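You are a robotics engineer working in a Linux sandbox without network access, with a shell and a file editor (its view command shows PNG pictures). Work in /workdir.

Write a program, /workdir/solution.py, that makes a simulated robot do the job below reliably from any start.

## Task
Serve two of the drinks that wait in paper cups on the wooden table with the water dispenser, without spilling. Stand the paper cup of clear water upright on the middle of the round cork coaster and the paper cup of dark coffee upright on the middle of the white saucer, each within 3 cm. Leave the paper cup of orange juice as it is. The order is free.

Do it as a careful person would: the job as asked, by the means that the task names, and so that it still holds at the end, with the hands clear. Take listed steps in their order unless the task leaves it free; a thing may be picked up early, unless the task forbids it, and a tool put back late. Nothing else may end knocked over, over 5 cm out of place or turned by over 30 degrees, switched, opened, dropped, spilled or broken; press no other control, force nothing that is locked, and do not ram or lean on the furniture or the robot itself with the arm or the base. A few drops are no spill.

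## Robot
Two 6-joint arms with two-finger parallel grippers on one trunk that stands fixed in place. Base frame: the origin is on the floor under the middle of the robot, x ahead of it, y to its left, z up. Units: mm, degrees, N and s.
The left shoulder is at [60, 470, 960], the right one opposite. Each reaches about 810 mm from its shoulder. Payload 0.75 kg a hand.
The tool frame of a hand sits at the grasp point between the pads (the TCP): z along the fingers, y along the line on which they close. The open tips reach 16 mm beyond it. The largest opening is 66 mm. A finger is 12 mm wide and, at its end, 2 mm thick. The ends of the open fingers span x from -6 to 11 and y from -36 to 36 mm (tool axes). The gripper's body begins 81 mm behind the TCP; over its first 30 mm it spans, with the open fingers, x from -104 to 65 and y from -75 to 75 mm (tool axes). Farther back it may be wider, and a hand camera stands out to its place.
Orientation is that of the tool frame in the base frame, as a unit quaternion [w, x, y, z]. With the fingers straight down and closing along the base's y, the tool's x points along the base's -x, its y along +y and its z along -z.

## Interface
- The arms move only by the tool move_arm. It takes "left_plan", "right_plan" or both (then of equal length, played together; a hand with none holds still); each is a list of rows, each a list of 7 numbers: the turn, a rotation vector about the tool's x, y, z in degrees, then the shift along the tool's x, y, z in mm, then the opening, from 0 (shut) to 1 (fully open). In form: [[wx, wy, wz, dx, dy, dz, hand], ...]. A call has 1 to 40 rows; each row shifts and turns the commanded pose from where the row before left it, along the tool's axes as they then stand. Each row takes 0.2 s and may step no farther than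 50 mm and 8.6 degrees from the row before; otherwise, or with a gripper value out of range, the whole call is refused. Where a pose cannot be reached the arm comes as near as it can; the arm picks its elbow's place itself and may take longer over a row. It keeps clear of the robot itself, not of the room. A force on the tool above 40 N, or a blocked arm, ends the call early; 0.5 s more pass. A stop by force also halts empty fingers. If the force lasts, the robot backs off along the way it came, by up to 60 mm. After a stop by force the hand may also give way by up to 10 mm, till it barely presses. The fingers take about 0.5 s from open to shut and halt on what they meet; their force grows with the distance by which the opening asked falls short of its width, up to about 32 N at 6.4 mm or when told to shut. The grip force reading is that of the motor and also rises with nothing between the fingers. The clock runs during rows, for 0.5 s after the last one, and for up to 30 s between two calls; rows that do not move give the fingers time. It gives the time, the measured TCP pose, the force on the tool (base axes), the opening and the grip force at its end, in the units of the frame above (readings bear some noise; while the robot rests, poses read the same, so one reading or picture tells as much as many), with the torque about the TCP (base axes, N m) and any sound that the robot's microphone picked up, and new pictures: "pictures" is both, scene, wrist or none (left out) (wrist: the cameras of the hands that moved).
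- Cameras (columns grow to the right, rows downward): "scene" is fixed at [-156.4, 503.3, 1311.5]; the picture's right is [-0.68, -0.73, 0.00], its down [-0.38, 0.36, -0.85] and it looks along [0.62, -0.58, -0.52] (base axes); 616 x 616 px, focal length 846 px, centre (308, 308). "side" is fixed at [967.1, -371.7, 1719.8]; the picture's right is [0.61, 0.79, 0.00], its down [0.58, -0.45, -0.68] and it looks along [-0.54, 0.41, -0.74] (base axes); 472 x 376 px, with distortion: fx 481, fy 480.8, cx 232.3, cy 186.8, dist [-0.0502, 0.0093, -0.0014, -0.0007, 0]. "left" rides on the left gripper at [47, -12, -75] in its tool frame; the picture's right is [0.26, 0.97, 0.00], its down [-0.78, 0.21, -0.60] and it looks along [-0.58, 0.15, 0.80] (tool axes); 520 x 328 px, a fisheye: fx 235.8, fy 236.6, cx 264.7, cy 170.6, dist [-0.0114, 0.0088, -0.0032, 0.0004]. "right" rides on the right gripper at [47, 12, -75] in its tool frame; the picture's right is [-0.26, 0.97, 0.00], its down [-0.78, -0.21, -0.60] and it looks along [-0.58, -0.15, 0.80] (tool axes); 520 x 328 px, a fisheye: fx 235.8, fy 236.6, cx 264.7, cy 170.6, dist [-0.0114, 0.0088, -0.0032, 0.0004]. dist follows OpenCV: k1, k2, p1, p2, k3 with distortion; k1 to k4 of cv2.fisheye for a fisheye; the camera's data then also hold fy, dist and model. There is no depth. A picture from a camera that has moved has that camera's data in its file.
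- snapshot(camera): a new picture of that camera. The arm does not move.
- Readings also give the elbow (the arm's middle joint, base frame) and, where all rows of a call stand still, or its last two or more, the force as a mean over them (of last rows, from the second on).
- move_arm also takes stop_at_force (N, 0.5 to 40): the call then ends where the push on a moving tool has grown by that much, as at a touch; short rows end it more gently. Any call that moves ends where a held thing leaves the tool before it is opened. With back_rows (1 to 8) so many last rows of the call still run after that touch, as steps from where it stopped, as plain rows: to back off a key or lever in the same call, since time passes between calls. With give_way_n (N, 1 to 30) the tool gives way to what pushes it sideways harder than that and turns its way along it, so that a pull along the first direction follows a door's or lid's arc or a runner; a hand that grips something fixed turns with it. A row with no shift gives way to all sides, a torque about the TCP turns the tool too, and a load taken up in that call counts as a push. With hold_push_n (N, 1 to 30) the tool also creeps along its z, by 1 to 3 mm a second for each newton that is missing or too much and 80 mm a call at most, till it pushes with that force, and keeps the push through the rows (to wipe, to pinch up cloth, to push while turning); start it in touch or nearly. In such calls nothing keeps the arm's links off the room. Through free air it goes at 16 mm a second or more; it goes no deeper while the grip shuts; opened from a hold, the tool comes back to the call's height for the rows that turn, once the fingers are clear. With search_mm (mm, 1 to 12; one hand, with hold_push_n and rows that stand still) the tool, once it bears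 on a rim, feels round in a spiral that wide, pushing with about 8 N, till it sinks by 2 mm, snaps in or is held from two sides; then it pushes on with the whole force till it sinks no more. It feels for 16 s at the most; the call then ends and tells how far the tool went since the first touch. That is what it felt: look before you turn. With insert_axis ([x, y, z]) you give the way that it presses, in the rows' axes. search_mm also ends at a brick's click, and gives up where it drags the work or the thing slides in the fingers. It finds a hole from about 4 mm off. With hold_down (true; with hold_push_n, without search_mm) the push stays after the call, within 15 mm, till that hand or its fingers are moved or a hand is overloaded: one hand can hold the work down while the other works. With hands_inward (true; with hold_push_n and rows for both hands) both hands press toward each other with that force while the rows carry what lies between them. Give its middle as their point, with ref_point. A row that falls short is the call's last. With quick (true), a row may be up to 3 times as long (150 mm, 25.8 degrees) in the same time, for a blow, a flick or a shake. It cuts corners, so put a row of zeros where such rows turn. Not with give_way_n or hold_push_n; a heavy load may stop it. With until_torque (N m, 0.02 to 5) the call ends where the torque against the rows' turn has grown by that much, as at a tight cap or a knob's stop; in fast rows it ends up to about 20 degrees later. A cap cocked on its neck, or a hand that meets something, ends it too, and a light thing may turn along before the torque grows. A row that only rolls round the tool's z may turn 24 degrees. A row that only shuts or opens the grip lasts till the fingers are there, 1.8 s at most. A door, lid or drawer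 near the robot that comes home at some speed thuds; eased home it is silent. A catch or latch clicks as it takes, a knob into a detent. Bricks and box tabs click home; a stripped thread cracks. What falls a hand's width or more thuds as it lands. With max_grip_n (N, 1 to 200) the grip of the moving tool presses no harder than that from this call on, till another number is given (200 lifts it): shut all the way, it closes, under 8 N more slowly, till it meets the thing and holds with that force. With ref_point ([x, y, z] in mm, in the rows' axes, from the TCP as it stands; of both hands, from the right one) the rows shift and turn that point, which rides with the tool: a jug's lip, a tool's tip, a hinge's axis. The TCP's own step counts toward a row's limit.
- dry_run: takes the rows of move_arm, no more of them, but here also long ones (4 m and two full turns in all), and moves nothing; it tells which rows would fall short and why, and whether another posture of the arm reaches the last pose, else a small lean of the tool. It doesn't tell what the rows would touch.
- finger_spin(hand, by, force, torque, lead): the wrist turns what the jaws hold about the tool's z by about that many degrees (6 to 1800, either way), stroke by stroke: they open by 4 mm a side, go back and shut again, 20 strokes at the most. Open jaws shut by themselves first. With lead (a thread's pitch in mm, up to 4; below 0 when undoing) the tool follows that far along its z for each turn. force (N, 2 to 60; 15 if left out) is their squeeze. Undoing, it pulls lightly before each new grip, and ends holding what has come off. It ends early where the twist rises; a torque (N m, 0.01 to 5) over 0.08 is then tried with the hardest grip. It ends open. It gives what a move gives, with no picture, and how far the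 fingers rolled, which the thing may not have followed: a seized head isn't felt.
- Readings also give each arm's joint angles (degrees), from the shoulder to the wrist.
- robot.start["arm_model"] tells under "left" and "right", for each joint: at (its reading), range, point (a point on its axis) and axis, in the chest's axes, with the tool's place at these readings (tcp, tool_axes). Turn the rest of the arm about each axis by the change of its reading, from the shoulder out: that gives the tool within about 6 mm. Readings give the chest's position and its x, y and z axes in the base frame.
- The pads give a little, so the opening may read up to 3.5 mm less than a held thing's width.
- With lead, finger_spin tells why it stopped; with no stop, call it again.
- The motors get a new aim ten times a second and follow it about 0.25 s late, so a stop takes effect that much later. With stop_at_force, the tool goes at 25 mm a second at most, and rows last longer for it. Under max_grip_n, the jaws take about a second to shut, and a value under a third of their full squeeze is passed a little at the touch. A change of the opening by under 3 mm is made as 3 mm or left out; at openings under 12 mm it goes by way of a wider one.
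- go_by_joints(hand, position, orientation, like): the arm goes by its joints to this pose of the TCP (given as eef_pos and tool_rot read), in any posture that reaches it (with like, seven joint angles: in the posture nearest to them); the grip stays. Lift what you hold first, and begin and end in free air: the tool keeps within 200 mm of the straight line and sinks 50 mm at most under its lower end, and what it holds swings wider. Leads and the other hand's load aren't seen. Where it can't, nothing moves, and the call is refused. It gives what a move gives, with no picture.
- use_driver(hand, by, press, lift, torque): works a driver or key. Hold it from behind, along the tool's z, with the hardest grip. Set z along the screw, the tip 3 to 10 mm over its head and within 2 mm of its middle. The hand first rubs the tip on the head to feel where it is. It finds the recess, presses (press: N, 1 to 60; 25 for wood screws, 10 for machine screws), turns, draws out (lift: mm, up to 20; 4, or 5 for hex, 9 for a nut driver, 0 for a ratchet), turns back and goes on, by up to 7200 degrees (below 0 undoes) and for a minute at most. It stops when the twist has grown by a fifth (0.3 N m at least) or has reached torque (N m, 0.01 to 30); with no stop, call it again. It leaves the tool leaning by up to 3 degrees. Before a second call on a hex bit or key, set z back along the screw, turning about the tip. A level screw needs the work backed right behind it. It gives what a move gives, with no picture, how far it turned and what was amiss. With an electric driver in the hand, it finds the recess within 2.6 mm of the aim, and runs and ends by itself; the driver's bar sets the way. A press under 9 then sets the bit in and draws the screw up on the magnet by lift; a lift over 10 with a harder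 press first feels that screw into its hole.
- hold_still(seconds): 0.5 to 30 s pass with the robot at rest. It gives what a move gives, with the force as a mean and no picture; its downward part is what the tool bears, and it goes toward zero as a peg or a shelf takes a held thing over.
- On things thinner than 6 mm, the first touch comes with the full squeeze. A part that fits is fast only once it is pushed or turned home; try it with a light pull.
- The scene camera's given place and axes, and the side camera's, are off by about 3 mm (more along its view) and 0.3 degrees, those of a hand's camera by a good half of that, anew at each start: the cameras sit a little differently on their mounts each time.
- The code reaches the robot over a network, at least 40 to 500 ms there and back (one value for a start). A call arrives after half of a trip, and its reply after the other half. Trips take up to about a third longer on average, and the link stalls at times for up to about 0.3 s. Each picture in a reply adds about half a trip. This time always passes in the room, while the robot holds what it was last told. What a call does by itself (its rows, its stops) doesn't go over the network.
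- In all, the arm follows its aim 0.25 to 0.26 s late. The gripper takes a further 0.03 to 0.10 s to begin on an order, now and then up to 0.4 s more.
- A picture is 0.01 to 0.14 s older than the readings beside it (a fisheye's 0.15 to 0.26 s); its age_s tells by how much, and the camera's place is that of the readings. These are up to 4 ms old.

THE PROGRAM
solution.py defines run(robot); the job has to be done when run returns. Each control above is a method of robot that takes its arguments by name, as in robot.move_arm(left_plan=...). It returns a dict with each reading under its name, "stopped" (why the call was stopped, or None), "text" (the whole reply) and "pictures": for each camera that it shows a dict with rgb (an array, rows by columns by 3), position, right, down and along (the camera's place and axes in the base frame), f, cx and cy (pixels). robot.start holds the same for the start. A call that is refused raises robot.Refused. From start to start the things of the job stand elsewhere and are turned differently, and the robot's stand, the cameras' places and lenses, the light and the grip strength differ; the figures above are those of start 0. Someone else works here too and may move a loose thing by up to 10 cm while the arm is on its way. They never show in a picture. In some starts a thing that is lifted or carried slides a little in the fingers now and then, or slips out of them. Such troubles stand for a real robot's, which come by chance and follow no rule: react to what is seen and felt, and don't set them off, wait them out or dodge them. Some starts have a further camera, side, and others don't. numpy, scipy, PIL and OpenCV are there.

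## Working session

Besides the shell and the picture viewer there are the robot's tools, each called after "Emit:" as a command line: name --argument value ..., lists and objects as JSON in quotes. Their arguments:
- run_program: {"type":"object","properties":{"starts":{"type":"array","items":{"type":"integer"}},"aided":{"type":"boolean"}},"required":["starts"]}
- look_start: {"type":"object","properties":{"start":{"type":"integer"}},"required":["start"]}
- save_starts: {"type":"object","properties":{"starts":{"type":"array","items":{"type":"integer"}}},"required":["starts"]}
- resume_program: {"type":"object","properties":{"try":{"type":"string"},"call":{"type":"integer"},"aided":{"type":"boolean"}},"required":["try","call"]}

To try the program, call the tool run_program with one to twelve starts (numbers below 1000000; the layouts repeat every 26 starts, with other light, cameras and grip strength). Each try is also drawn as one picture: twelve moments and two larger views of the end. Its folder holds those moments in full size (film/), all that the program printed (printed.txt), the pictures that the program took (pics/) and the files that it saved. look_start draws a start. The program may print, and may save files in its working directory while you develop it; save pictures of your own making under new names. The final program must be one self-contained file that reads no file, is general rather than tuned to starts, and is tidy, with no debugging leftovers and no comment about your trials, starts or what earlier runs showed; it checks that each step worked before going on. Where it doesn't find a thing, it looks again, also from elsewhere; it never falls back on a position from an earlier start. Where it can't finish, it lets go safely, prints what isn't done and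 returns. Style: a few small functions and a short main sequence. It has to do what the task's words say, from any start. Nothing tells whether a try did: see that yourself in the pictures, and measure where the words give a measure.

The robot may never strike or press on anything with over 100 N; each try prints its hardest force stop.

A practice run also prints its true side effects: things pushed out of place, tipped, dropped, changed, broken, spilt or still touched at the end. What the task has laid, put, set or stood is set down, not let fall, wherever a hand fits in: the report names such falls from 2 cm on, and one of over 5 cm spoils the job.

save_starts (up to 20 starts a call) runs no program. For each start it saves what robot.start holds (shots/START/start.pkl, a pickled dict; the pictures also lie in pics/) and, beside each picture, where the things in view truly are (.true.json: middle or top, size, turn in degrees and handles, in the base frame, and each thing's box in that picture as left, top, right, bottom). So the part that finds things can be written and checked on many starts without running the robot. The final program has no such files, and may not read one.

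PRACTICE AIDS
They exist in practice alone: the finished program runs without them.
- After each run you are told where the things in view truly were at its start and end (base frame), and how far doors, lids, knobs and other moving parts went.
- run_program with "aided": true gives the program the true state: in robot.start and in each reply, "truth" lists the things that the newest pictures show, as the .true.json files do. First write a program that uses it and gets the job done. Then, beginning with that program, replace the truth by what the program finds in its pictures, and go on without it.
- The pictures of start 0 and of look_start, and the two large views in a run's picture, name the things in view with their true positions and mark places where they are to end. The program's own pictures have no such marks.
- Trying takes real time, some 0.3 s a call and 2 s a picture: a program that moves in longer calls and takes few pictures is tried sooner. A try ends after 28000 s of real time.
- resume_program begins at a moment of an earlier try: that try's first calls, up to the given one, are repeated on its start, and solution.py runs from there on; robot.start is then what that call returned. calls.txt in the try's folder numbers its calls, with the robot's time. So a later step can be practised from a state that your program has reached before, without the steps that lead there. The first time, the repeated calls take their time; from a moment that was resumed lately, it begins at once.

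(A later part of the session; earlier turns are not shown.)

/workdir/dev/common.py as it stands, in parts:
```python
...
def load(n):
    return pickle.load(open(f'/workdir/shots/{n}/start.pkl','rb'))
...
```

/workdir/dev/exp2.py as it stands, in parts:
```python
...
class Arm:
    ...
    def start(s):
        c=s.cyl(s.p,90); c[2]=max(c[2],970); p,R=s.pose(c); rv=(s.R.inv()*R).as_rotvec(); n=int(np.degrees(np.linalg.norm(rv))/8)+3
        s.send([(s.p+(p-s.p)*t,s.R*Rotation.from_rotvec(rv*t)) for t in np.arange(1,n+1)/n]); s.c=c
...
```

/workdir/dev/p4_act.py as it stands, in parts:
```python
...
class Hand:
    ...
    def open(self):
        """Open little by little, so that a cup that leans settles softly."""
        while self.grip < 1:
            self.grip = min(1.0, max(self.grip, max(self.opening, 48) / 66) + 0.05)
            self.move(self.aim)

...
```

```bash
cd /workdir; cat dev/devlog.py; cat dev/digest.py; ls runs/036_start100002/film; python - <<'E'
import glob,json,cv2,numpy as np,os
d='runs/036_start100002/pics/'
fs=sorted([f for f in glob.glob(d+'*_right.png')],key=lambda f:int(os.path.basename(f).split('_')[0]))
fs=[f for f in fs if 25<=int(os.path.basename(f).split('_')[0])<=95]
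ims=[]
for f in fs:
    im=cv2.imread(f); j=json.load(open(f[:-3]+'json'))
    print(os.path.basename(f), np.round(j['position']), np.round(j['along'],2))
    im=im[:,80:440].copy()
    cv2.putText(im,os.path.basename(f)[:3],(5,20),0,0.7,(0,255,255),2); ims.append(im)
while len(ims)%5: ims.append(ims[0]*0)
cv2.imwrite('view/m.png',np.vstack([np.hstack(ims[i:i+5]) for i in range(0,len(ims),5)]))
E
```

```text
import numpy as np, pickle, time
np.set_printoptions(suppress=True, precision=1, linewidth=200)
OUT=[None]
def log(*a,**k):
    if OUT[0] is None: OUT[0]=open('log.txt','w')
    print(*a,**k,file=OUT[0],flush=True)
class Spy:
    """Wraps the robot: logs calls and true state; strips the truth from what the program gets."""
    def __init__(s,robot):
        s.robot=robot; s.start={k:v for k,v in robot.start.items() if k!='truth'}; s.Refused=robot.Refused; s.calls=[('start',{},robot.start)]; s.last={}
        s.truth(robot.start)
    def truth(s,r):
        o=[]
        for t in r.get('truth') or []:
            if 'centre' not in t or 'size' not in t: continue
            v=(tuple(t['centre']),t.get('tilt'))
            if v not in s.last.setdefault(t['name'],[]):
                s.last[t['name']].append(v); o.append('%s %s tilt %s'%(t['name'],list(t['centre']),t.get('tilt')))
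        if o: log('        TRUE',' | '.join(o))
    def __getattr__(s,name):
        def call(**k):
            r=getattr(s.robot,name)(**k); s.calls.append((name,k,r)); n=len(s.calls)-1
            if name in('move_arm','go_by_joints'):
                h=k.get('hand') or ('left' if 'left_plan' in k else 'right'); rows=np.array(k.get(h+'_plan',np.zeros((0,7))))
                extra=[l for l in r['text'].split('\n') if 'short' in l or 'heard' in l or 'sound' in l or 'microphone' in l]
                log('#%d t%.1f'%(n,r['time']),h[0].upper(),len(rows),'rows d',rows[:,3:6].sum(0),'at',np.array(r[h+'_eef_pos']),'open',r[h+'_opening'],r[h+'_finger_force'],'F',np.array(r[h+'_contact_force']),'j456',np.array(r[h+'_joint angles'])[4:],r['stopped'] or '',extra or '')
            elif name=='snapshot': log('#%d'%n,end='')
            s.truth(r)
            return {k:v for k,v in r.items() if k!='truth'}
        return call
    def save(s): pickle.dump(s.calls,open('log.pkl','wb'))
import sys,re,glob,numpy as np
for d in sys.argv[1:]:
    L=open(d+'/log.txt').read().split('\n'); print('==',d,open(d+'/printed.txt').read().strip().replace('\n',' | ')[-400:])
    fits=[];holds=[];tilts=[]
    def flush():
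        if fits or holds: print('     fits',fits,'match min',min([h[0] for h in holds],default=None),'slid',[round(h[1],1) for i,h in enumerate(holds) if i==0 or abs(h[1]-holds[i-1][1])>0.4],'open',sorted({round(h[2]) for h in holds}),'tilt',max(tilts,default=None))
        fits.clear();holds.clear();tilts.clear()
    for l in L:
        l=re.sub(' +',' ',l)
        if l.startswith('PLAN') or 'replan' in l:
            flush(); print('  ',re.sub(r"Move\(cup=|hand=|pitch=|to=array|'|\.0\b|[()]",'',l)[:200])
        m=re.search(r'cup fit ([\d.-]+)',l)
        if m: fits.append(round(float(m[1]),2))
        m=re.search(r'slip match ([\d.-]+) slide ([\d.-]+) .* open ([\d.]+)',l)
        if m: holds.append(tuple(map(float,m.groups())))
        tilts+= [int(t) for t in re.findall(r'paper cup \[[^\]]*\] tilt (\d+)',l)]
        if l.startswith(' disc'): print('    ',l)
        m=re.match(r'#\d+ t.*j456 \[[^\]]*\] (.+)',l)
        if m and m[1].strip(): print('     !',l[:14],m[1][:230])
    flush()
00_0s.png
01_189s.png
02_513s.png
03_695s.png
04_813s.png
05_978s.png
06_1119s.png
07_1176s.png
08_1256s.png
09_1314s.png
10_1430s.png
11_1495s.png
025_right.png [420.   6. 786.] [ 0.75  0.66 -0.02]
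030_right.png [417.   2. 807.] [ 0.75  0.66 -0.06]
034_right.png [417.   4. 810.] [ 0.74  0.67 -0.05]
036_right.png [417.   3. 833.] [ 0.74  0.66 -0.07]
039_right.png [418.   4. 841.] [ 0.74  0.66 -0.07]
041_right.png [415.   1. 850.] [ 0.74  0.67 -0.06]
044_right.png [377. -23. 848.] [0.73 0.68 0.01]
049_right.png [327. -62. 854.] [0.71 0.71 0.02]
052_right.png [327. -62. 854.] [0.71 0.71 0.02]
057_right.png [326. -62. 855.] [0.71 0.71 0.02]
060_right.png [ 298. -100.  868.] [ 0.68  0.67 -0.28]
062_right.png [309. -85. 879.] [ 0.69  0.68 -0.25]
065_right.png [359. -43. 877.] [ 0.71  0.66 -0.26]
069_right.png [358. -44. 877.] [ 0.7   0.66 -0.27]
072_right.png [360. -42. 883.] [ 0.7   0.65 -0.28]
074_right.png [361. -41. 886.] [ 0.7   0.65 -0.28]
076_right.png [361. -40. 888.] [ 0.7   0.65 -0.28]
079_right.png [406.  -6. 903.] [ 0.72  0.64 -0.26]
084_right.png [410.  -4. 903.] [ 0.73  0.64 -0.26]
087_right.png [412.  -2. 872.] [ 0.73  0.63 -0.25]
089_right.png [408.  -7. 859.] [ 0.73  0.63 -0.26]
091_right.png [408.  -8. 856.] [ 0.73  0.63 -0.26]
```

View /workdir/view/m.png

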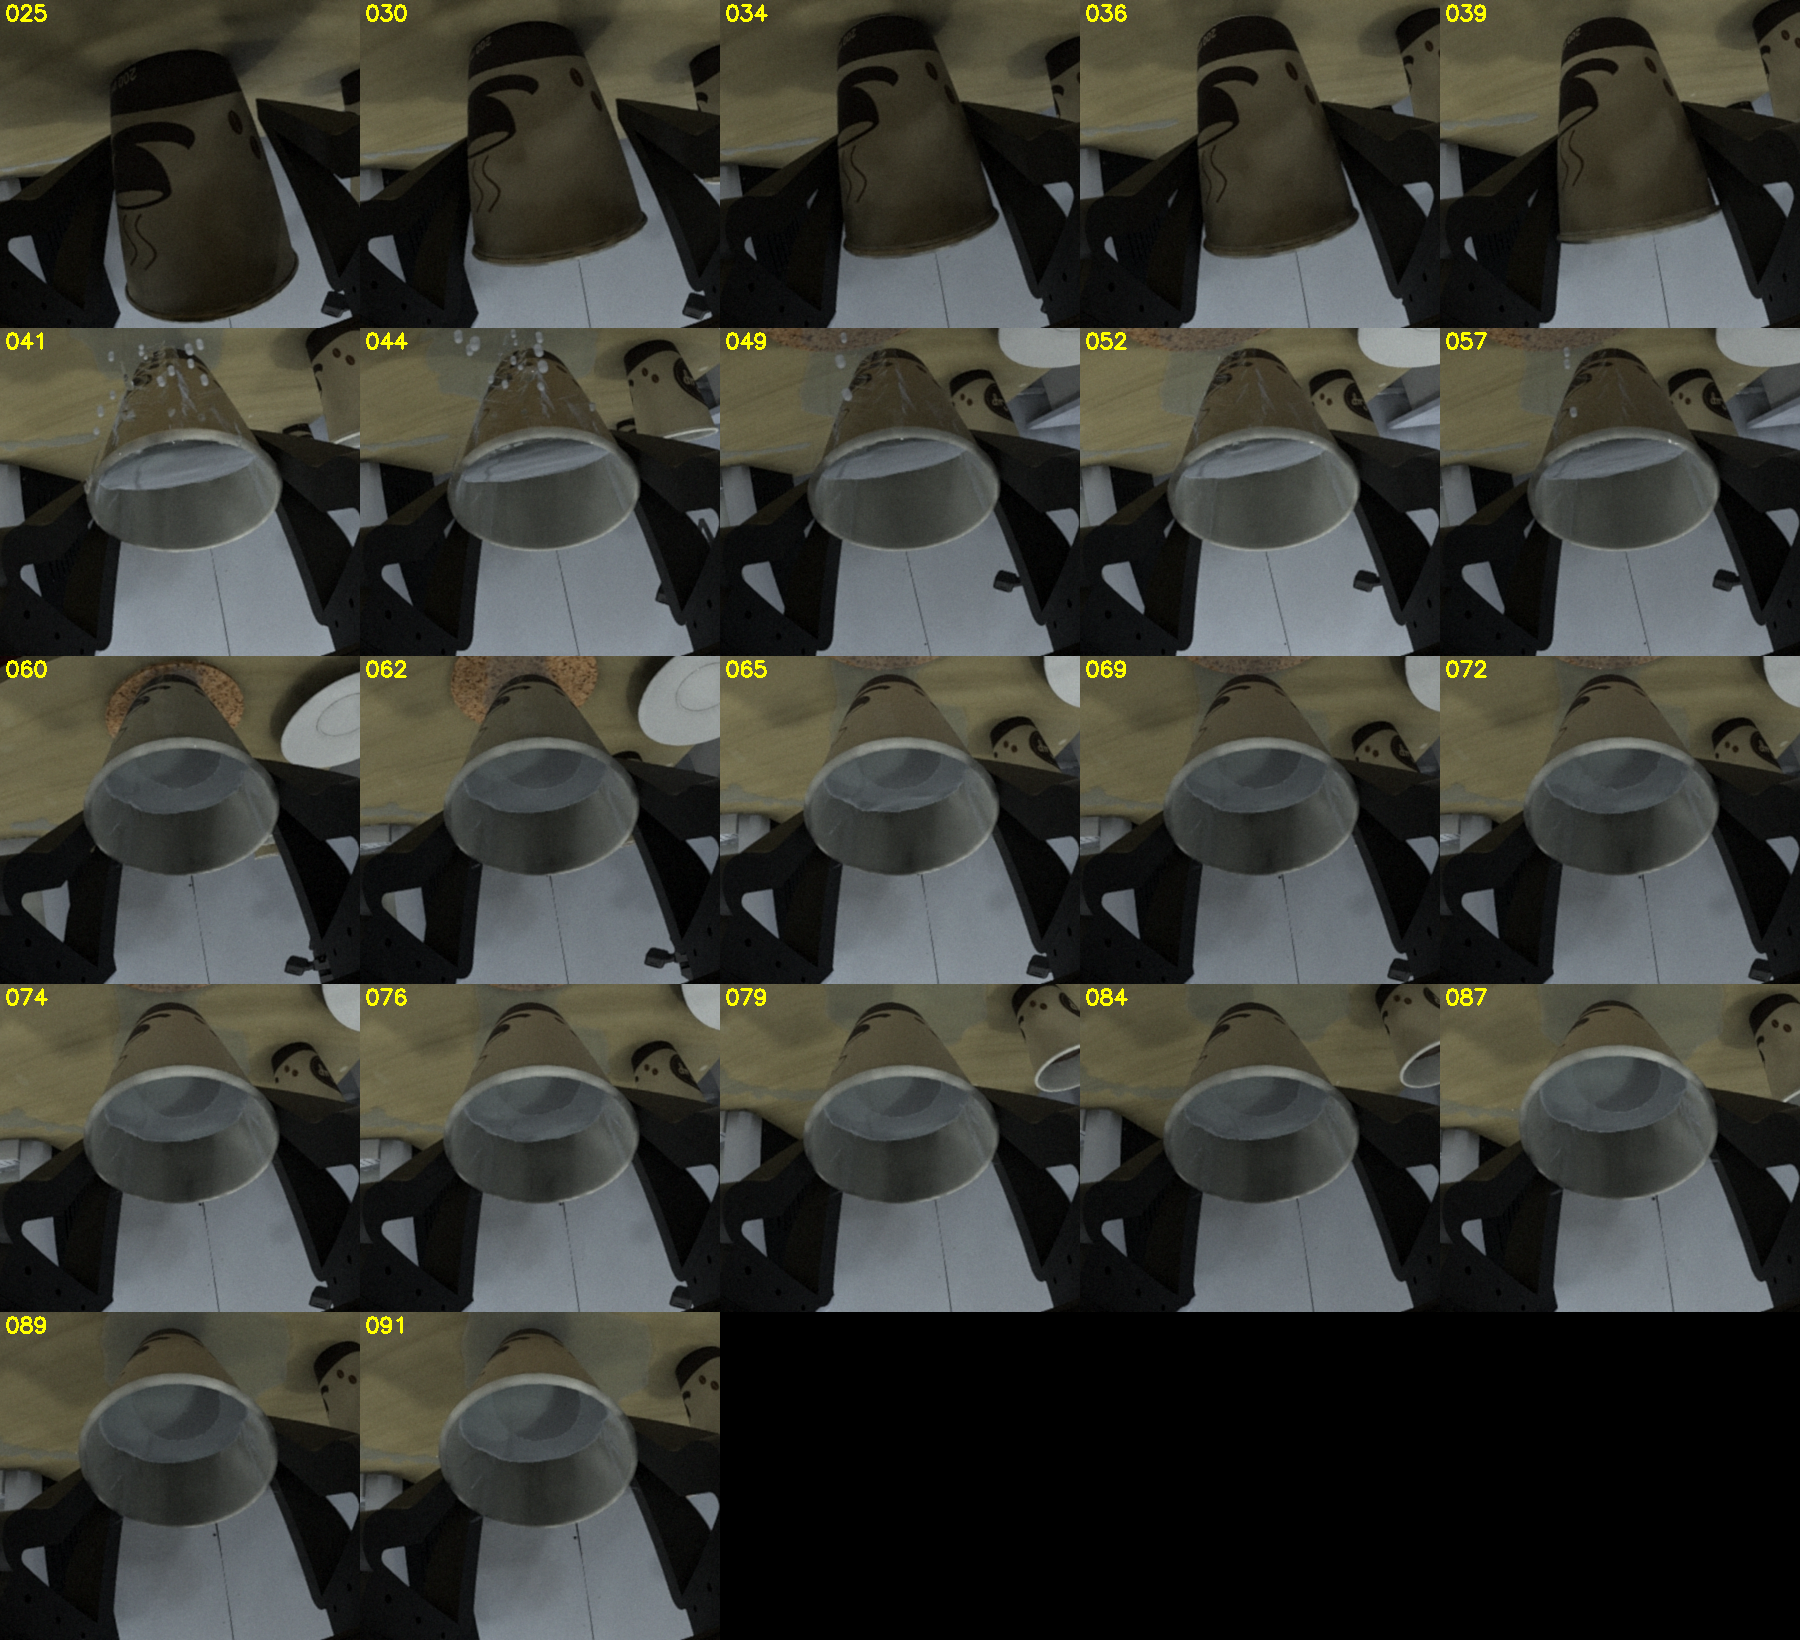

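```bash
cd /workdir; cp solution.py dev/final_v1.py; ls runs | tr '\n' ' '; echo; python dev/digest.py runs/03[123]_* 2>&1 | grep -v '^     disc' | cut -c1-260 | head -150
```

```text
003_start0 004_start0 005_start0 007_start1 007_start21 007_start3 007_start4 008_start1 009_start26 009_start30 009_start32 009_start36 009_start37 009_start38 010_start37 011_start32 011_start39 011_start40 011_start41 011_start42 011_start43 011_start44 011_start45 011_start46 011_start47 011_start48 011_start49 012_start32 013_start32 014_start32 014_start41 014_start43 015_start41 015_start43 016_start41 016_start43 017_start26 017_start36 017_start41 017_start43 018_start26 018_start36 018_start41 018_start43 019_start36 019_start41 019_start43 020_start36 020_start43 021_start32 021_start41 021_start43 022_start26 022_start36 022_start37 022_start38 022_start41 022_start43 023_start43 024_start26 024_start32 024_start36 024_start41 024_start43 025_start26 025_start32 025_start36 025_start41 026_start29 026_start31 026_start32 026_start43 026_start45 026_start58 027_start29 027_start32 027_start43 027_start46 027_start58 027_start84 028_start110 028_start32 028_start58 028_start84 029_start110 029_start32 029_start58 029_start84 030_start110 030_start32 030_start51 030_start52 030_start58 030_start84 031_start53 031_start54 031_start55 031_start56 031_start57 031_start59 031_start60 031_start61 031_start62 031_start63 032_start26 032_start29 032_start36 032_start41 032_start43 032_start54 032_start56 032_start57 032_start62 032_start63 033_start141 033_start142 033_start143 033_start144 033_start145 033_start146 033_start148 033_start149 033_start150 033_start152 033_start153 033_start154 034_start260 034_start261 034_start262 034_start263 034_start264 034_start265 034_start266 034_start267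 034_start268 034_start269 034_start270 034_start271 035_start272 035_start273 035_start274 035_start275 035_start276 035_start277 035_start278 035_start279 035_start280 035_start281 035_start282 035_start283 036_start100002 036_start123456 036_start250001 036_start284 036_start285 036_start31337 036_start404040 036_start520006 036_start654321 036_start77777 036_start808080 036_start999983 
== runs/031_start53 FAKE goal coaster [433. -56.] true [462. -56.] until look 4 | The coffee is on the saucer. | The water is on the coaster.
   PLAN [coffee, left, 34, [373.3, 74.5], water, right, 34, [432.9, -56.2]]
      disc 0.40 seen-guess [ 5.3 2.5 -1.8]
     fits [0.75, 0.72, 0.84, 0.82, 0.68, 0.64, 0.67, 0.67, 0.59, 0.59, 0.51, 0.7] match min 0.93 slid [0.3, 1.2] open [53] tilt 2
   PLAN [water, right, 34, [462. , -56.3]]
      disc 0.29 seen-guess [ 6.8 1.9 -3.9]
     fits [0.61, 0.65, 0.7, 0.79, 0.59, 0.57, 0.54, 0.58, 0.5, 0.62, 0.68, 0.82] match min 0.91 slid [0.2] open [52] tilt 3
   PLAN []
== runs/031_start54 FAKE goal coaster [437. -57.] true [ 404. -130.] until look 2 | The coffee is on the saucer. | The water is on the coaster.
   PLAN [water, right, 34, [437.3, -57.3], coffee, left, 34, [345. , 120.5]]
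     fits [0.65, 0.67, 0.77, 0.82, 0.66, 0.56, 0.55] match min 0.95 slid [0.1] open [52] tilt 1
    replan [water, right, 34, [ 404.6, -131.1], coffee, left, 34, [345.6, 125.3]]
      disc 0.27 seen-guess [-1.5 2.2 0.6]
     fits [0.56, 0.56, 0.53, 0.63, 0.86] match min 0.9 slid [0.2] open [52] tilt 3
   PLAN [coffee, left, 34, [345. , 120.5]]
      disc 0.40 seen-guess [ 8.9 5.6 -1. ]
     fits [0.77, 0.77, 0.88, 0.82, 0.74, 0.67, 0.73, 0.64, 0.57, 0.63, 0.6, 0.7] match min 0.88 slid [-4.3, -9.5, -8.6, -6.9] open [54, 55] tilt 8
   PLAN []
== runs/031_start55 FAKE goal saucer [291.  43.] true [350. 100.] until look 3 | The coffee is on the saucer. | The water is on the coaster.
   PLAN [coffee, left, 39, [290.7, 43. ], water, left, 34, [529.6, -63.8]]
     fits [0.8, 0.79, 0.75, 0.88, 0.69, 0.66, 0.62] match min 0.92 slid [0.2] open [52] tilt 1
    replan [coffee, left, 39, [352.1, 98.6], water, left, 39, [529.4, -63.7]]
      disc 0.46 seen-guess [0.7 3.9 0.7]
     fits [0.58, 0.64, 0.57, 0.55, 0.69] match min 0.9 slid [0.5] open [52] tilt 3
   PLAN [water, left, 39, [529.3, -63.7]]
      disc 0.32 seen-guess [-1.9 -1. -5.8]
     fits [0.74, 0.79, 0.73, 0.65, 0.65, 0.55, 0.58, 0.51, 0.53, 0.51, 0.53, 0.72] match min 0.96 slid [-0.1] open [52] tilt 2
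   PLAN []
== runs/031_start56 FAKE goal saucer [425. 147.] true [359.  87.] until look 4 | The coffee is on the saucer. | The water is on the coaster.
   PLAN [coffee, left, 34, [550., 240.], water, left, 39, [478.2, -6.9], coffee, left, 34, [425.2, 146.9]]
     fits [0.74, 0.71, 0.75, 0.8, 0.73, 0.59, 0.7, 0.7, 0.69, 0.7, 0.76, 0.86] match min 0.96 slid [0.2] open [53] tilt 2
   PLAN [water, left, 44, [478.3, -6.9], coffee, left, 34, [358.8, 87.1]]
      disc 0.31 seen-guess [ 2.8 -2.5 -2.5]
     fits [0.8, 0.77, 0.77, 0.73, 0.7, 0.55, 0.53, 0.51, 0.51, 0.55, 0.53, 0.76] match min 0.69 slid [-2.0, -12.2, -15.1] open [52, 54] tilt 9
   PLAN [coffee, left, 34, [357.3, 88.4]]
      disc 0.45 seen-guess [-4.2 -4.9 4.1]
     fits [0.77, 0.76, 0.73, 0.77, 0.72, 0.66, 0.69, 0.67, 0.6, 0.53, 0.54, 0.48] match min 0.89 slid [0.5, 0.1] open [52] tilt 3
   PLAN []
== runs/031_start57 FAKE cup coffee [496. 218.] true [535. 172.] until look 0 | Moving the coffee: something has been moved. | The coffee is on the saucer. | The water is on the coaster.
   PLAN [coffee, left, 34, [350.8, 96.5], water, left, 44, [496.5, -57.6]]
   PLAN [coffee, left, 39, [351.1, 96.7], water, left, 44, [496.1, -57.7]]
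      disc 0.38 seen-guess [ 5.6 -7. -0.9]
     fits [0.86, 0.83, 0.8, 0.9, 0.78, 0.61, 0.67, 0.7, 0.67, 0.55, 0.58, 0.73] match min 0.91 slid [-6.8, -7.4, -6.7, -5.3] open [53] tilt 12
   PLAN [water, left, 44, [496.2, -57.6]]
      disc 0.31 seen-guess [-1.6 -5.5 -2.5]
     fits [0.8, 0.78, 0.73, 0.71, 0.75, 0.59, 0.57, 0.49, 0.53, 0.53, 0.54, 0.76] match min 0.95 slid [0.0] open [52] tilt 3
   PLAN []
== runs/031_start59 FAKE cup water [506. -24.] true [578. -63.] until look 1 | Moving the water: the cup is not where it was. | The coffee is on the saucer. | The water is on the coaster.
   PLAN [water, right, 34, [ 466. , -127.8], coffee, left, 34, [388.8, 34.8]]
     fits [0.4] match min None slid [] open [] tilt None
   PLAN [coffee, left, 34, [388.9, 34.7], water, right, 39, [ 466. , -127.8]]
      disc 0.39 seen-guess [ 5.1 -7.8 1.3]
     fits [0.8, 0.72, 0.83, 0.84, 0.69, 0.58, 0.6, 0.73, 0.6, 0.59, 0.49, 0.62] match min 0.68 slid [-1.0] open [52] tilt 3
   PLAN [water, right, 39, [ 466. , -127.8]]
      disc 0.35 seen-guess [ 5.8 -0.2 -3.7]
     fits [0.68, 0.73, 0.72, 0.83, 0.62, 0.54, 0.6, 0.6, 0.6, 0.58, 0.69, 0.71] match min 0.94 slid [0.1] open [53] tilt 3
   PLAN []
== runs/031_start60 FAKE cup water [529.  95.] true [541.  42.] until look 2 | The coffee is on the saucer. | The water is on the coaster.
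   PLAN [coffee, left, 34, [326.5, 98.7], water, left, 44, [463.9, -65.6]]
     fits [0.77, 0.7, 0.75, 0.81, 0.76, 0.53, 0.69] match min 0.97 slid [0.3] open [53] tilt 0
    replan [coffee, left, 34, [323.9, 97.4], water, right, 34, [463.9, -65.6]]
      disc 0.40 seen-guess [ 1.3 6.1 -1. ]
     fits [0.65, 0.59, 0.58, 0.56, 0.78] match min 0.94 slid [0.4] open [53, 54] tilt 2
   PLAN [water, right, 34, [463.9, -65.5]]
      disc 0.33 seen-guess [10.6 0. -5.5]
     fits [0.72, 0.75, 0.74, 0.83, 0.68, 0.64, 0.67, 0.6, 0.59, 0.6, 0.79, 0.83] match min 0.9 slid [0.1] open [53] tilt 5
   PLAN []
== runs/031_start61 FAKE cup coffee [534. 283.] true [573. 245.] until look 0 | Moving the water: something has been moved. | The coffee is on the saucer. | The water is on the coaster.
   PLAN [water, left, 34, [516.4, -31. ], coffee, left, 34, [400. , 159.4]]
   PLAN [coffee, left, 34, [399.9, 159.2], water, left, 39, [516.4, -30.9]]
      disc 0.39 seen-guess [6.7 2.5 0.7]
     fits [0.69, 0.68, 0.7, 0.83, 0.73, 0.52, 0.72, 0.68, 0.66, 0.62, 0.53, 0.6, 0.75] match min 0.94 slid [0.1, 1.3] open [51, 52] tilt 2
   PLAN [water, left, 44, [516.4, -31. ]]
      disc 0.34 seen-guess [-0.4 -3.6 -2.2]
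     fits [0.78, 0.73, 0.75, 0.7, 0.61, 0.55, 0.52, 0.53, 0.49, 0.53, 0.6, 0.72] match min 0.93 slid [0.2] open [52] tilt 4
   PLAN []
== runs/031_start62 FAKE other water [604. 207.] true [597. 133.] until look 3 | The coffee is on the saucer. | The water is on the coaster.
   PLAN [coffee, left, 34, [425.2, 155.6], water, left, 44, [517.3, -1.3]]
     fits [0.79, 0.75, 0.78, 0.87, 0.74, 0.5, 0.68] match min 0.96 slid [-0.1, -6.8] open [52, 54] tilt 2
    replan [coffee, left, 34, [590., 300.], water, left, 34, [517.3, -1.7], coffee, left, 34, [425.8, 155.6]]
     fits [0.7, 0.65, 0.72, 0.75, 0.85] match min 0.98 slid [-7.0, -4.4] open [54] tilt 4
   PLAN [water, left, 34, [517.3, -1.8], coffee, left, 34, [425. , 155.8]]
      disc 0.27 seen-guess [ 0.2 9.7 -4. ]
     fits [0.76, 0.73, 0.84, 0.75, 0.72, 0.67, 0.68, 0.63, 0.64, 0.6, 0.55, 0.51, 0.58] match min 0.82 slid [-8.7, -3.6] open [53] tilt 12
   PLAN [coffee, left, 34, [425.3, 155.6]]
      disc 0.40 seen-guess [ 1.8 1.6 -0.3]
     fits [0.79, 0.79, 0.8, 0.83, 0.72, 0.65, 0.72, 0.63, 0.61, 0.51, 0.51, 0.73] match min 0.88 slid [0.5] open [51] tilt 3
   PLAN []
== runs/031_start63 FAKE other coaster [529.  -5.] true [595. -70.] until look 3 | The coffee is on the saucer. | The water is on the coaster.
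   PLAN [coffee, left, 34, [373.5, 156.9], water, left, 44, [529.2, -5.1]]
     fits [0.82, 0.77, 0.91, 0.84, 0.7, 0.58, 0.65] match min 0.93 slid [0.4] open [53] tilt 1
    replan [coffee, left, 34, [374.7, 157.1], water, left, 39, [570., 20.], water, right, 34, [595.3, -70.4]]
      disc 0.37 seen-guess [ 9.1 -2.8 0.8]
     fits [0.63, 0.67, 0.63, 0.59, 0.78] match min 0.93 slid [0.4, 0.9] open [53] tilt 2
   PLAN [water, left, 39, [570., 20.], water, right, 34, [595.3, -70.3]]
     fits [0.74, 0.76, 0.71, 0.8, 0.77, 0.63, 0.62, 0.55, 0.52, 0.6, 0.65, 0.7] match min 0.92 slid [-5.8] open [55] tilt 3
   PLAN [water, right, 34, [595.2, -70.3]]
      disc 0.27 seen-guess [ 7. 1.5 -3.1]
     fits [0.68, 0.71, 0.7, 0.76, 0.64, 0.52, 0.56, 0.67, 0.65, 0.68, 0.74, 0.85] match min 0.93 slid [0.1, -6.6] open [52, 54] tilt 5
   PLAN []
== runs/032_start26 The coffee is on the saucer. | The water is on the coaster.
   PLAN [coffee, left, 44, [296.1, 150.7], water, left, 39, [469. , -16.8]]
      disc 0.43 seen-guess [-3.5 1.1 1.8]
     fits [0.78, 0.81, 0.78, 0.71, 0.77, 0.56, 0.6, 0.57, 0.54, 0.55, 0.63, 0.72] match min 0.87 slid [0.3, 2.1] open [52] tilt 2
   PLAN [water, left, 39, [469.5, -17. ]]
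      disc 0.31 seen-guess [ 0.6 6.1 -6.1]
     fits [0.71, 0.7, 0.66, 0.66, 0.59, 0.56, 0.56, 0.53, 0.56, 0.5, 0.51, 0.66] match min 0.93 slid [0.3] open [51] tilt 2
   PLAN []
== runs/032_start29 The coffee is on the saucer. | The water is on the coaster.
   PLAN [coffee, left, 34, [351.3, 99.1], water, left, 39, [528.7, -65.9]]
      disc 0.43 seen-guess [ 4.1 -0.2 -0.2]
     fits [0.74, 0.71, 0.74, 0.83, 0.74, 0.54, 0.68, 0.71, 0.58, 0.52, 0.54, 0.51] match min 0.92 slid [0.2, 0.8, 1.4] open [52] tilt 5
   PLAN [water, left, 39, [528.7, -66.1]]
      disc 0.30 seen-guess [-6.4 -0.5 -1.5]
     fits [0.71, 0.77, 0.7, 0.65, 0.63, 0.52, 0.54, 0.53, 0.57, 0.54, 0.51, 0.74] match min 0.89 slid [0.1, -6.2] open [53] tilt 5
   PLAN []
== runs/032_start36 The coffee is on the saucer. | The water is on the coaster.
   PLAN [coffee, left, 34, [570., 300.], water, left, 34, [510.3, -8.4], coffee, left, 34, [418.7, 150.4]]
     fits [0.8, 0.75, 0.88, 0.84, 0.76, 0.51, 0.63, 0.7, 0.65, 0.72, 0.73, 0.86] match min 0.96 slid [0.2] open [52] tilt 2
   PLAN [water, left, 34, [510.2, -8.7], coffee, left, 34, [418.3, 150.4]]
      disc 0.35 seen-guess [ 8. 16.6 -9.7]
     fits [0.74, 0.71, 0.77, 0.77, 0.72, 0.67, 0.71, 0.54, 0.6, 0.56, 0.52, 0.62] match min 0.89 slid [0.3, -0.6, 2.9] open [52] tilt 6
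   PLAN [coffee, left, 34, [418.6, 150.4]]
      disc 0.39 seen-guess [0.1 5.4 0.6]
     fits [0.79, 0.78, 0.9, 0.79, 0.72, 0.62, 0.7, 0.63, 0.62, 0.53, 0.54, 0.76] match min 0.91 slid [0.1, -0.8, -0.3, 0.6] open [51, 52] tilt 3
   PLAN []
== runs/032_start41 The coffee is on the saucer. | The water is on the coaster.
   PLAN [coffee, left, 34, [530., 260.], water, left, 34, [484.5, -43.3], coffee, left, 34, [382.2, 67.7]]
     fits [0.77, 0.71, 0.85, 0.84, 0.73, 0.49, 0.6, 0.62, 0.56, 0.67, 0.72, 0.9] match min 0.98 slid [-0.1, 1.3] open [53] tilt 2
   PLAN [water, left, 34, [488.7, -45.1], coffee, left, 34, [378. , 62.8]]
      disc 0.22 seen-guess [ 8.5 5.7 -6.4]
     fits [0.7, 0.68, 0.83, 0.64, 0.6, 0.61, 0.6, 0.61, 0.53, 0.52, 0.47, 0.49] match min 0.73 slid [0.8, 1.3, -0.1, -0.7, 1.6] open [52] tilt 3
   PLAN [coffee, left, 34, [379.1, 65.7]]
      disc 0.36 seen-guess [ 0.7 6. -0.6]
     fits [0.75, 0.75, 0.75, 0.82, 0.69, 0.55, 0.65, 0.68, 0.6, 0.58, 0.58, 0.73] match min 0.92 slid [0.2] open [52] tilt 2
   PLAN []
== runs/032_start43 The coffee is on the saucer. | The water is on the coaster.
   PLAN [coffee, left, 34, [327.2, 115.6], water, left, 34, [550., 40.], water, right, 34, [ 537.5, -101.3]]
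      disc 0.41 seen-guess [-0.8 5.8 0.6]
     fits [0.74, 0.71, 0.74, 0.88, 0.72, 0.5, 0.61, 0.62, 0.61, 0.59, 0.58, 0.7] match min 0.87 slid [0.2, -7.7, -5.3] open [53, 54] tilt 4
   PLAN [water, left, 34, [550., 40.], water, right, 34, [ 537.6, -101.3]]
     fits [0.77, 0.75, 0.88, 0.69, 0.65, 0.63, 0.63, 0.64, 0.66, 0.54, 0.59, 0.77] match min 0.96 slid [0.1] open [54] tilt 3
   PLAN [water, right, 34, [ 538.2, -101.6]]
      disc 0.21 seen-guess [ 4.9 4.1 -3.2]
     fits [0.66, 0.69, 0.65, 0.78, 0.65, 0.59, 0.58, 0.64, 0.49, 0.64, 0.71, 0.82] match min 0.92 slid [-0.1, -15.1, -15.2] open [53, 55, 56] tilt 18
   PLAN []
== runs/032_start54 The coffee is on the saucer. | The water is on the coaster.
   PLAN [water, right, 34, [ 403.4, -129.9], coffee, left, 34, [345. , 120.5]]
      disc 0.27 seen-guess [13.8 -1. -6.8]
     fits [0.65, 0.68, 0.75, 0.81, 0.66, 0.55, 0.56, 0.53, 0.53, 0.58, 0.69, 0.87] match min 0.91 slid [0.1, 1.4] open [53] tilt 2
```

```bash
cd /workdir; grep -n 'DEV' dev/p*_*.py | grep -v 'p4_low\|p4_old' | cut -c1-260; python - <<'E'
import pickle,glob,numpy as np
s=pickle.load(open(sorted(glob.glob('shots/*/start.pkl'))[0],'rb'))
for k,v in s['arm_model']['left'].items(): print(k,v)
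E
diff dev/p4_low.py dev/p4_old.py | head -40
```

```text
dev/p1_vision.py:15:from devlog import log  # DEV
dev/p1_vision.py:242:    log("  slip match %.2f slide %.2f swing %.1f" % (match, *best), end=" ")  # DEV
dev/p2_world.py:1:from p1_vision import *  # DEV
dev/p2_world.py:44:                    if name not in seen: log("   ", name, foot[:2], round(score, 2), end=";")  # DEV
dev/p2_world.py:48:            if "juice" not in seen: log("    juice~", xy, round(score, 2), end=";")  # DEV
dev/p2_world.py:50:        log()  # DEV
dev/p2_world.py:58:            log("  look", camera, end=":")  # DEV
dev/p3_plan.py:1:from p2_world import *  # DEV
dev/p4_act.py:1:from p3_plan import *  # DEV
dev/p4_act.py:132:            log("  cup fit", score)  # DEV
dev/p4_act.py:137:        log("  cup fit %.2f" % score, "foot-tcp", self.levelling().apply(middle) - 40 * UP, "lean", np.degrees(unlevel.apply(axis)[:2]))  # DEV
dev/p4_act.py:166:        log("  error", self.error)  # DEV
dev/p4_act.py:187:        log("lean %.1f" % self.lean, "open", hand.opening, "place", self.place())  # DEV
dev/p4_act.py:194:            log("  level", self.hand.pitch)  # DEV
dev/p4_act.py:255:        log("  grasp rel" if np.linalg.norm(hand.station(GRASP_H) - hand.at) < leeway else "  retry", hand.facing(hand.at).inv().apply(hand.at - hand.foot))  # DEV
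dev/p4_act.py:284:            log("  replan", moves)  # DEV
dev/p4_act.py:299:    log("  disc %.2f" % score, "seen-guess", hold.hand.facing(guess).inv().apply(seen - guess))  # DEV
dev/p4_act.py:310:            log("  nudge", nudge)  # DEV
dev/p4_act.py:368:    log("  yaw", hand.yaw)  # DEV
dev/p4_act.py:397:        log("PLAN", moves)  # DEV
at [17.22, 6.42, 0.0, 105.7, 0.03, 68.63, 17.2]
range [[-175.0, 175.0], [-104.0, 70.0], [0.0, 0.0], [2.0, 178.0], [-175.0, 175.0], [-105.0, 126.0], [-175.0, 175.0]]
point [[60.0, 470.0, -48.0], [60.0, 470.0, 0.0], [60.0, 470.0, 0.0], [148.5, 442.6, 291.5], [325.5, 387.7, 216.2], [414.0, 360.3, 178.5], [412.7, 360.6, 73.8]]
axis [[0.0, 0.0, -1.0], [0.2961, 0.9552, 0.0], [0.0, 0.0, 0.0], [0.2961, 0.9552, 0.0], [-0.8849, 0.2743, 0.3764], [0.2959, 0.9552, -0.0005], [0.0125, -0.0033, 0.9999]]
slides [False, False, False, False, False, False, False]
tcp [411.6, 360.9, -21.2]
tool_axes [[-0.9999, -0.0006, 0.0117], [-0.0005, 1.0, 0.0034], [-0.0117, 0.0033, -0.9999]]
10,11d9
< STRETCHED = 680.0                         # from here out, the joints' friction can read as a push
< DROOP = 15.0                              # by which a rising hand trails its command
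13c11
< CLEAR = 25.0                              # of a carried cup over what it passes
---
> CLEAR = 14.0                              # of a carried cup over what it passes
25c23
<     def read(self, reply, command_too):
---
>     def read(self, reply, aim_too):
27,29c25,26
<         if command_too:
<             self.aim = self.at
<             self.command = self.at, Rotation.from_quat(np.roll(reply[self.name + "_tool_rot"], -1))
---
>         if aim_too:
>             self.aim, self.turn = self.at, Rotation.from_quat(np.roll(reply[self.name + "_tool_rot"], -1))
45c42
<     def rows(self, aim, speed, rest):
---
>     def rows(self, aim, attitude, speed, rest):
47,48c44,45
<         start, first = self.aim, self.facing(self.aim).inv() * self.command[1]
<         swing = (first.inv() * self.attitude()).as_rotvec()
---
>         first, start = self.facing(self.aim).inv() * self.turn, self.aim
>         swing = (first.inv() * attitude).as_rotvec()
55,56c52
<             into_tool = self.command[1].inv()
<             step = (into_tool * turn).as_rotvec(degrees=True), into_tool.apply(point - self.command[0])
---
>             step = (self.turn.inv() * turn).as_rotvec(degrees=True), self.turn.inv().apply(point - self.aim)
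58c54
<             self.aim, self.command = point, (point, turn)
---
>             self.aim, self.turn = point, turn
61,66d56
<     def reaches(self, *aims):
<         """Whether the arm could go through these places without meeting the robot's body."""
```

```bash
cd /workdir; grep -n -B14 -A22 'yaw -\?[1-9]' runs/030_start32/log.txt | cut -c1-230 | head -90; grep -n 'nudge\|yaw' runs/03[0-3]_*/log.txt | grep -v 'yaw -\?0\|nudge 0' | cut -c1-100
```

```text
187-        TRUE paper cup [278.0, 117.0, 799.0] tilt 2
188-#149  slip match 0.95 slide 0.11 swing -0.4 lean -2.1 open 51.1 place [279.9 118.3 758.5]
189-#150 t188.0 L 3 rows d [2.2 0.4 2.2] at [258.1 104.7 807.2] open 51.1 4.1 F [ 1.  -2.5  7.1] j456 [  1.1 -25.9  -8.2]  
190-        TRUE paper cup [278.0, 117.0, 797.0] tilt 1
191-#151  slip match 0.96 slide 0.26 swing 0.3 lean -1.5 open 51.1 place [279.7 118.6 756.3]
192-#152 t189.5 L 3 rows d [1.9 0.5 2.4] at [258.  104.8 806.1] open 51.1 4.4 F [-2.5  3.8  9.7] j456 [  1.  -26.2  -8.2]  
193-        TRUE paper cup [278.0, 117.0, 796.0] tilt 0
194-#153  slip match 0.95 slide 0.82 swing 1.7 lean -0.3 open 51.1 place [279.1 119.6 755.6]
195-#154 t191.5 L 3 rows d [0. 0. 0.] at [257.7 104.8 804.6] open 54.6 4.1 F [0.2 1.7 7. ] j456 [  0.8 -26.5  -8.4]  
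196-#155 t192.7 L 3 rows d [0. 0. 0.] at [257.5 104.9 804. ] open 57.7 0.8 F [-1.1 -2.8  5.2] j456 [  0.4 -26.6  -7.9]  
197-#156 t193.9 L 3 rows d [0. 0. 0.] at [257.6 105.1 803.8] open 60.8 0.0 F [0.6 0.7 2.4] j456 [  0.4 -26.6  -8.1]  
198-#157 t195.1 L 3 rows d [0. 0. 0.] at [257.1 104.9 803.7] open 64.8 0.0 F [-0.6 -1.2  5.9] j456 [  0.  -26.6  -7.7]  
199-#158 t196.3 L 3 rows d [0. 0. 0.] at [257.1 105.  803.6] open 64.8 0.0 F [-1.7 -0.1  5.6] j456 [  0.  -26.7  -7.7]  
200-#159 t197.5 L 3 rows d [2.4 0.6 1.4] at [258.  105.1 803. ] open 64.8 0.1 F [-0.3 -1.5  6.6] j456 [ -0.5 -27.1  -7.4]  
201:  yaw -24.0
202-#166  cup fit 0.60 foot-tcp [  3.2  -1.9 -42.8] lean [-1.9 -7.8]
203-#167 t203.8 L 23 rows d [ 0.  -1.9 -0.3] at [253.9 108.2 800. ] open 64.8 0.0 F [-7.9  7.3  6.4] j456 [-55.7 -30.9  17.9]  
204-#168 t205.0 L 3 rows d [0.3 1.9 0. ] at [255.2 108.5 800.4] open 64.8 0.2 F [-8.   6.6  5.7] j456 [-56.5 -30.9  18.5]  
205-#169 t206.2 L 3 rows d [0.9 0.5 3.9] at [257.2 107.1 796.9] open 64.8 0.0 F [-6.3  8.1  7.8] j456 [-55.7 -31.   18. ]  
206-#170  cup fit 0.58 foot-tcp [ -0.4  -5.1 -38.8] lean [-2.6 -4.7]
207-#171 t207.8 L 3 rows d [-0.7 -5.   0. ] at [254.8 104.9 797.6] open 64.8 0.1 F [-3.   1.7  4.7] j456 [-55.9 -31.2  17.7]  
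208-#172 t209.0 L 3 rows d [-0.3 -2.5  0. ] at [253.7 104.1 797.6] open 64.8 0.1 F [0.3 1.5 4.2] j456 [-55.8 -31.2  17.7]  
209-#173 t210.6 L 5 rows d [  0.9  -1.5 -22.8] at [249.6 120.4 803.9] open 64.8 0.1 F [  5.5  -9.7 -10.6] j456 [-58.1 -31.3  19.3]  
210-#174  cup fit 0.62 foot-tcp [ 14.6  -0.7 -47.2] lean [-0.4 -4.2]
211-#175 t212.3 L 4 rows d [ -0.3  -0.3 -15.6] at [247.6 130.4 816.8] open 64.8 0.0 F [  6.4  -8.8 -11.1] j456 [-60.5 -31.1  21.5]  
212-        TRUE paper cup [278.0, 118.0, 796.0] tilt 0
213-#176  cup fit 0.61 foot-tcp [ 23.9  -1.8 -60.3] lean [-0.5 -4.1]
214-#177 t214.2 L 5 rows d [  2.4  -0.7 -24.9] at [245.8 151.2 833.7] open 64.8 0.1 F [  7.7  -6.5 -10. ] j456 [-64.2 -30.5  25.1]  
215-#178  cup fit 0.78 foot-tcp [ 44.2  -5.4 -78.1] lean [-0.2 -4.3]
216-#179 t220.4 L 26 rows d [ -1.7 -24.4 -23.2] at [219.2 161.2 849.9] open 64.8 0.1 F [  6.8  -8.  -11. ] j456 [ -0.4 -20.8  -7. ]  
217-#180 t223.4 L 12 rows d [ -2.6   0.4 -79.4] at [194.1 210.3 908.1] open 64.8 0.1 F [ 6.  -9.8 -6.2] j456 [-1.9 -2.6 -5.8]  
218-#181 t224.8 L 4 rows d [-30.1   4.  -27.4] at [189.2 214.2 942.7] open 64.8 0.1 F [  0.7  -1.1 -12.1] j456 [-6.  10.3 -1.1]  
219-#182 t226.7 L 0 rows d [0. 0. 0.] at [420.3 405.4 974.8] open 64.8 0.0 F [-12.7   1.5  -5.4] j456 [-0.2 63.2 -0.1]  
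220-  look scene:#183    saucer [264.6 119.7] 0.77;    coaster [379.8   6.7] 0.63;    water [377.    9.1] 0.72;    coffee [276.8 123.3] 0.71;
221-  look side:#184    saucer [273.5 111.1] 0.59;    coaster [379.5   1.9] 0.47;    water [380.2   3.5] 0.82;    coffee [282.1 114.5] 0.78;    juice [525.2 408.3] 0.38;
222-PLAN []
runs/030_start110/log.txt:173:  nudge 6.0
runs/030_start110/log.txt:202:  yaw -24.0
runs/030_start32/log.txt:167:  nudge 9.0
runs/030_start32/log.txt:201:  yaw -24.0
runs/030_start58/log.txt:167:  nudge 9.0
runs/030_start58/log.txt:194:  yaw -24.0
runs/030_start84/log.txt:153:  nudge 9.0
runs/030_start84/log.txt:187:  yaw -24.0
```

```bash
cd /workdir; grep -n 'max_grip' dev/*.py runs/0[01]*/solution.py | cut -c1-200 | sort -u -t: -k3 | head -30; for r in runs/00[3-9]* runs/01[0-9]*; do [ -f $r/log.txt ] && echo $r $(grep -o 'open [0-9.]* [0-9.]* F' $r/log.txt | awk '$2<62{print int($3+0.5)}' | sort -n | uniq -c | sort -rn | head -3 | awk '{printf "%sN(x%s) ",$2,$1}'); done; cat dev/exp2.py | head -70
```

```text
dev/exp3.py:33:            hand.move(hand.aim,rest=18 if g==3 else 6,max_grip_n=float(g)); r=robot.calls[-1][2]
dev/t_slip5.py:11:            if k.get('max_grip_n')==GRIP_N: hold='new'; o=[]
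dev/exp3.py:40:        hand.grip=0.0; hand.move(hand.aim,rest=10,max_grip_n=GRIP)
dev/t_moved.py:8:        if name=='move_arm' and 'max_grip_n' in k: held=True
dev/final_v1.py:511:        self.move(self.aim, rest=16, max_grip_n=TOUCH_N)
dev/final_v1.py:512:        self.move(self.aim, rest=4, max_grip_n=GRIP_N)
dev/exp.py:53:    A.go(A.p,g=0,max_grip_n=grip,still=3,pictures='scene')
dev/p4_low.py:209:    hand.move(hand.aim, rest=18, max_grip_n=GRIP_N)
runs/008_start1 4N(x19) 3N(x6) 5N(x1)
runs/009_start26 4N(x20) 5N(x3) 3N(x3)
runs/009_start30 4N(x33) 5N(x6) 3N(x2)
runs/009_start32
runs/009_start36 4N(x28) 5N(x9) 6N(x4)
runs/009_start37 4N(x35) 3N(x5)
runs/009_start38 4N(x32) 3N(x6) 5N(x3)
runs/011_start32 4N(x23) 5N(x15) 3N(x1)
runs/011_start39 4N(x40) 3N(x13)
runs/011_start40 4N(x16) 5N(x12) 3N(x2)
runs/011_start41 4N(x27) 5N(x12) 3N(x1)
runs/011_start42 4N(x37) 3N(x4) 5N(x2)
runs/011_start43 4N(x21) 5N(x6) 6N(x3)
runs/011_start44 4N(x19) 3N(x6) 5N(x2)
runs/011_start45 4N(x25) 5N(x3) 3N(x1)
runs/011_start46 4N(x19) 5N(x7) 3N(x2)
runs/011_start47 4N(x23) 5N(x2) 3N(x2)
runs/011_start48 4N(x25) 3N(x3)
runs/011_start49 4N(x17) 5N(x9) 3N(x1)
runs/014_start32 4N(x25) 5N(x6) 3N(x2)
runs/014_start41 4N(x31) 5N(x9) 3N(x1)
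runs/014_start43 4N(x35) 3N(x3) 5N(x2)
runs/015_start41 10N(x32) 9N(x17) 11N(x2)
runs/015_start43 9N(x39) 10N(x8) 8N(x3)
runs/016_start41 4N(x62) 5N(x37) 3N(x4)
runs/016_start43 4N(x90) 5N(x11) 3N(x10)
runs/017_start26 4N(x61) 5N(x8) 3N(x6)
runs/017_start36 4N(x48) 5N(x16) 3N(x3)
runs/017_start41 4N(x143) 5N(x51) 3N(x1)
runs/017_start43 4N(x47) 3N(x9) 5N(x3)
runs/018_start26 4N(x245) 3N(x46) 5N(x22)
runs/018_start36 4N(x224) 5N(x93) 3N(x17)
runs/018_start41 4N(x223) 5N(x86) 3N(x20)
runs/018_start43 4N(x264) 3N(x39) 5N(x35)
runs/019_start36 4N(x190) 5N(x60) 3N(x19)
runs/019_start41 4N(x134) 5N(x122) 3N(x8)
runs/019_start43 4N(x192) 5N(x48) 3N(x28)
from p1_vision import *
import pickle
np.set_printoptions(suppress=True, precision=1, linewidth=170)
LOG=[]
def pose(r,h):
    w,x,y,z=r[h+'_tool_rot']
    return np.array(r[h+'_eef_pos'],float), Rotation.from_quat([x,y,z,w])
def tool(head,pitch):
    return Rotation.from_euler('ZY',[head,90+pitch],degrees=True)
class Arm:
    def __init__(s,robot,h):
        s.robot,s.h=robot,h; s.p,s.R=pose(robot.start,h); s.g=1; s.q,s.Q=s.p,s.R
        s.sh=np.array([60,470 if h=='left' else -470,0.])
    def cyl(s,p,pitch):
        d=p-s.sh; return np.array([np.degrees(np.arctan2(d[1],d[0])),np.hypot(d[0],d[1]),p[2],pitch])
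    def pose(s,c):
        a=np.radians(c[0]); return s.sh+[c[1]*np.cos(a),c[1]*np.sin(a),c[2]],tool(c[0],c[3])
    def send(s,poses,**kw):
        rows=[]
        for p,R in poses:
            rows.append([*map(float,(s.R.inv()*R).as_rotvec(degrees=True)),*map(float,s.R.inv().apply(p-s.p)),s.g]); s.p,s.R=p,R
        r=s.robot.move_arm(**{s.h+'_plan':rows},**kw); s.q,s.Q=pose(r,s.h); LOG.append(r)
        extra=[l for l in r['text'].split('\n') if 'short' in l]
        print(s.h,'cmd',s.cyl(s.p,0)[:3],'err',s.cyl(s.q,0)[1:3]-s.cyl(s.p,0)[1:3],'lat %.1f'%s.R.inv().apply(s.q-s.p)[1],'rot',(s.R.inv()*s.Q).as_rotvec(degrees=True),np.array(r[s.h+'_joint angles'])[[1,3,4,5,6]],r['stopped'],extra)
        return r
    def start(s):
        c=s.cyl(s.p,90); c[2]=max(c[2],970); p,R=s.pose(c); rv=(s.R.inv()*R).as_rotvec(); n=int(np.degrees(np.linalg.norm(rv))/8)+3
        s.send([(s.p+(p-s.p)*t,s.R*Rotation.from_rotvec(rv*t)) for t in np.arange(1,n+1)/n]); s.c=c
    def go(s,c,step=30,**kw):
        c=np.array(c,float); d=c-s.c
        n=int(1.6*max(np.linalg.norm([np.radians(d[0])*max(c[1],s.c[1]),d[1],d[2]])/step,np.hypot(d[0],d[3])/8))+2
        r=s.send([s.pose(s.c+d*t) for t in 0.5-0.5*np.cos(np.pi*np.arange(1,n+1)/n)],**kw); s.c=c
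        return r
def fit_cup(cam,foot,wide=30):
    mid=foot+40*UP; look=unit(mid-cam['position']); side=unit(np.cross(look,UP)); frame=np.array([side,np.cross(side,look),look])
    def cups(X):
        axis=unit(UP+at_height(np.radians(X[:,3:]),0))
        return mid+X[:,:3]@frame-40*axis,axis
    g=np.arange(-wide,wide+1,3.); G=np.array(list(itertools.product(g,g,(-12,0,12),[0],[0])))
    rough=sampler(cam,1.6); fine=sampler(cam)
    x=G[cup_score(cam,rough,*cups(G),1.8).argmax()]
    x,s=climb(lambda X:cup_score(cam,rough,*cups(X),1.5),x,[2,2,6,4,4],8,300)
    x,s=climb(lambda X:cup_score(cam,fine,*cups(X)),x,[1,1,2,1.5,1.5],12,300)
    f,a=cups(x[None]); return f[0],a[0],s
def probe(robot,A,xy,pitch=38):
    foot=np.r_[xy,750.]; c=A.cyl(foot+32*UP,pitch); ax=np.array([0,-np.cos(np.radians(pitch)),np.sin(np.radians(pitch)),0])
    A.go([c[0],c[1]-130,950,pitch],40)
    fw=unit(foot*[1,1,0]-A.sh); lt=np.cross(UP,fw); f=foot
    for d in (130,90,60):
        A.go(c+ax*d,12)
        r=robot.snapshot(camera=A.h); LOG.append(r); r['pose']=(A.q,A.Q.as_quat()); r['foot']=foot
        f,a,s=fit_cup(r['pictures'][A.h],f); e=f+40*a-foot-40*UP
        print('      d',d,'cup err fwd/left/up',np.array([e@fw,e@lt,e[2]]),'axis fwd/left',np.degrees([a@fw,a@lt]),'score %.2f'%s)
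    A.go([c[0],c[1]-130,950,pitch],40)
```

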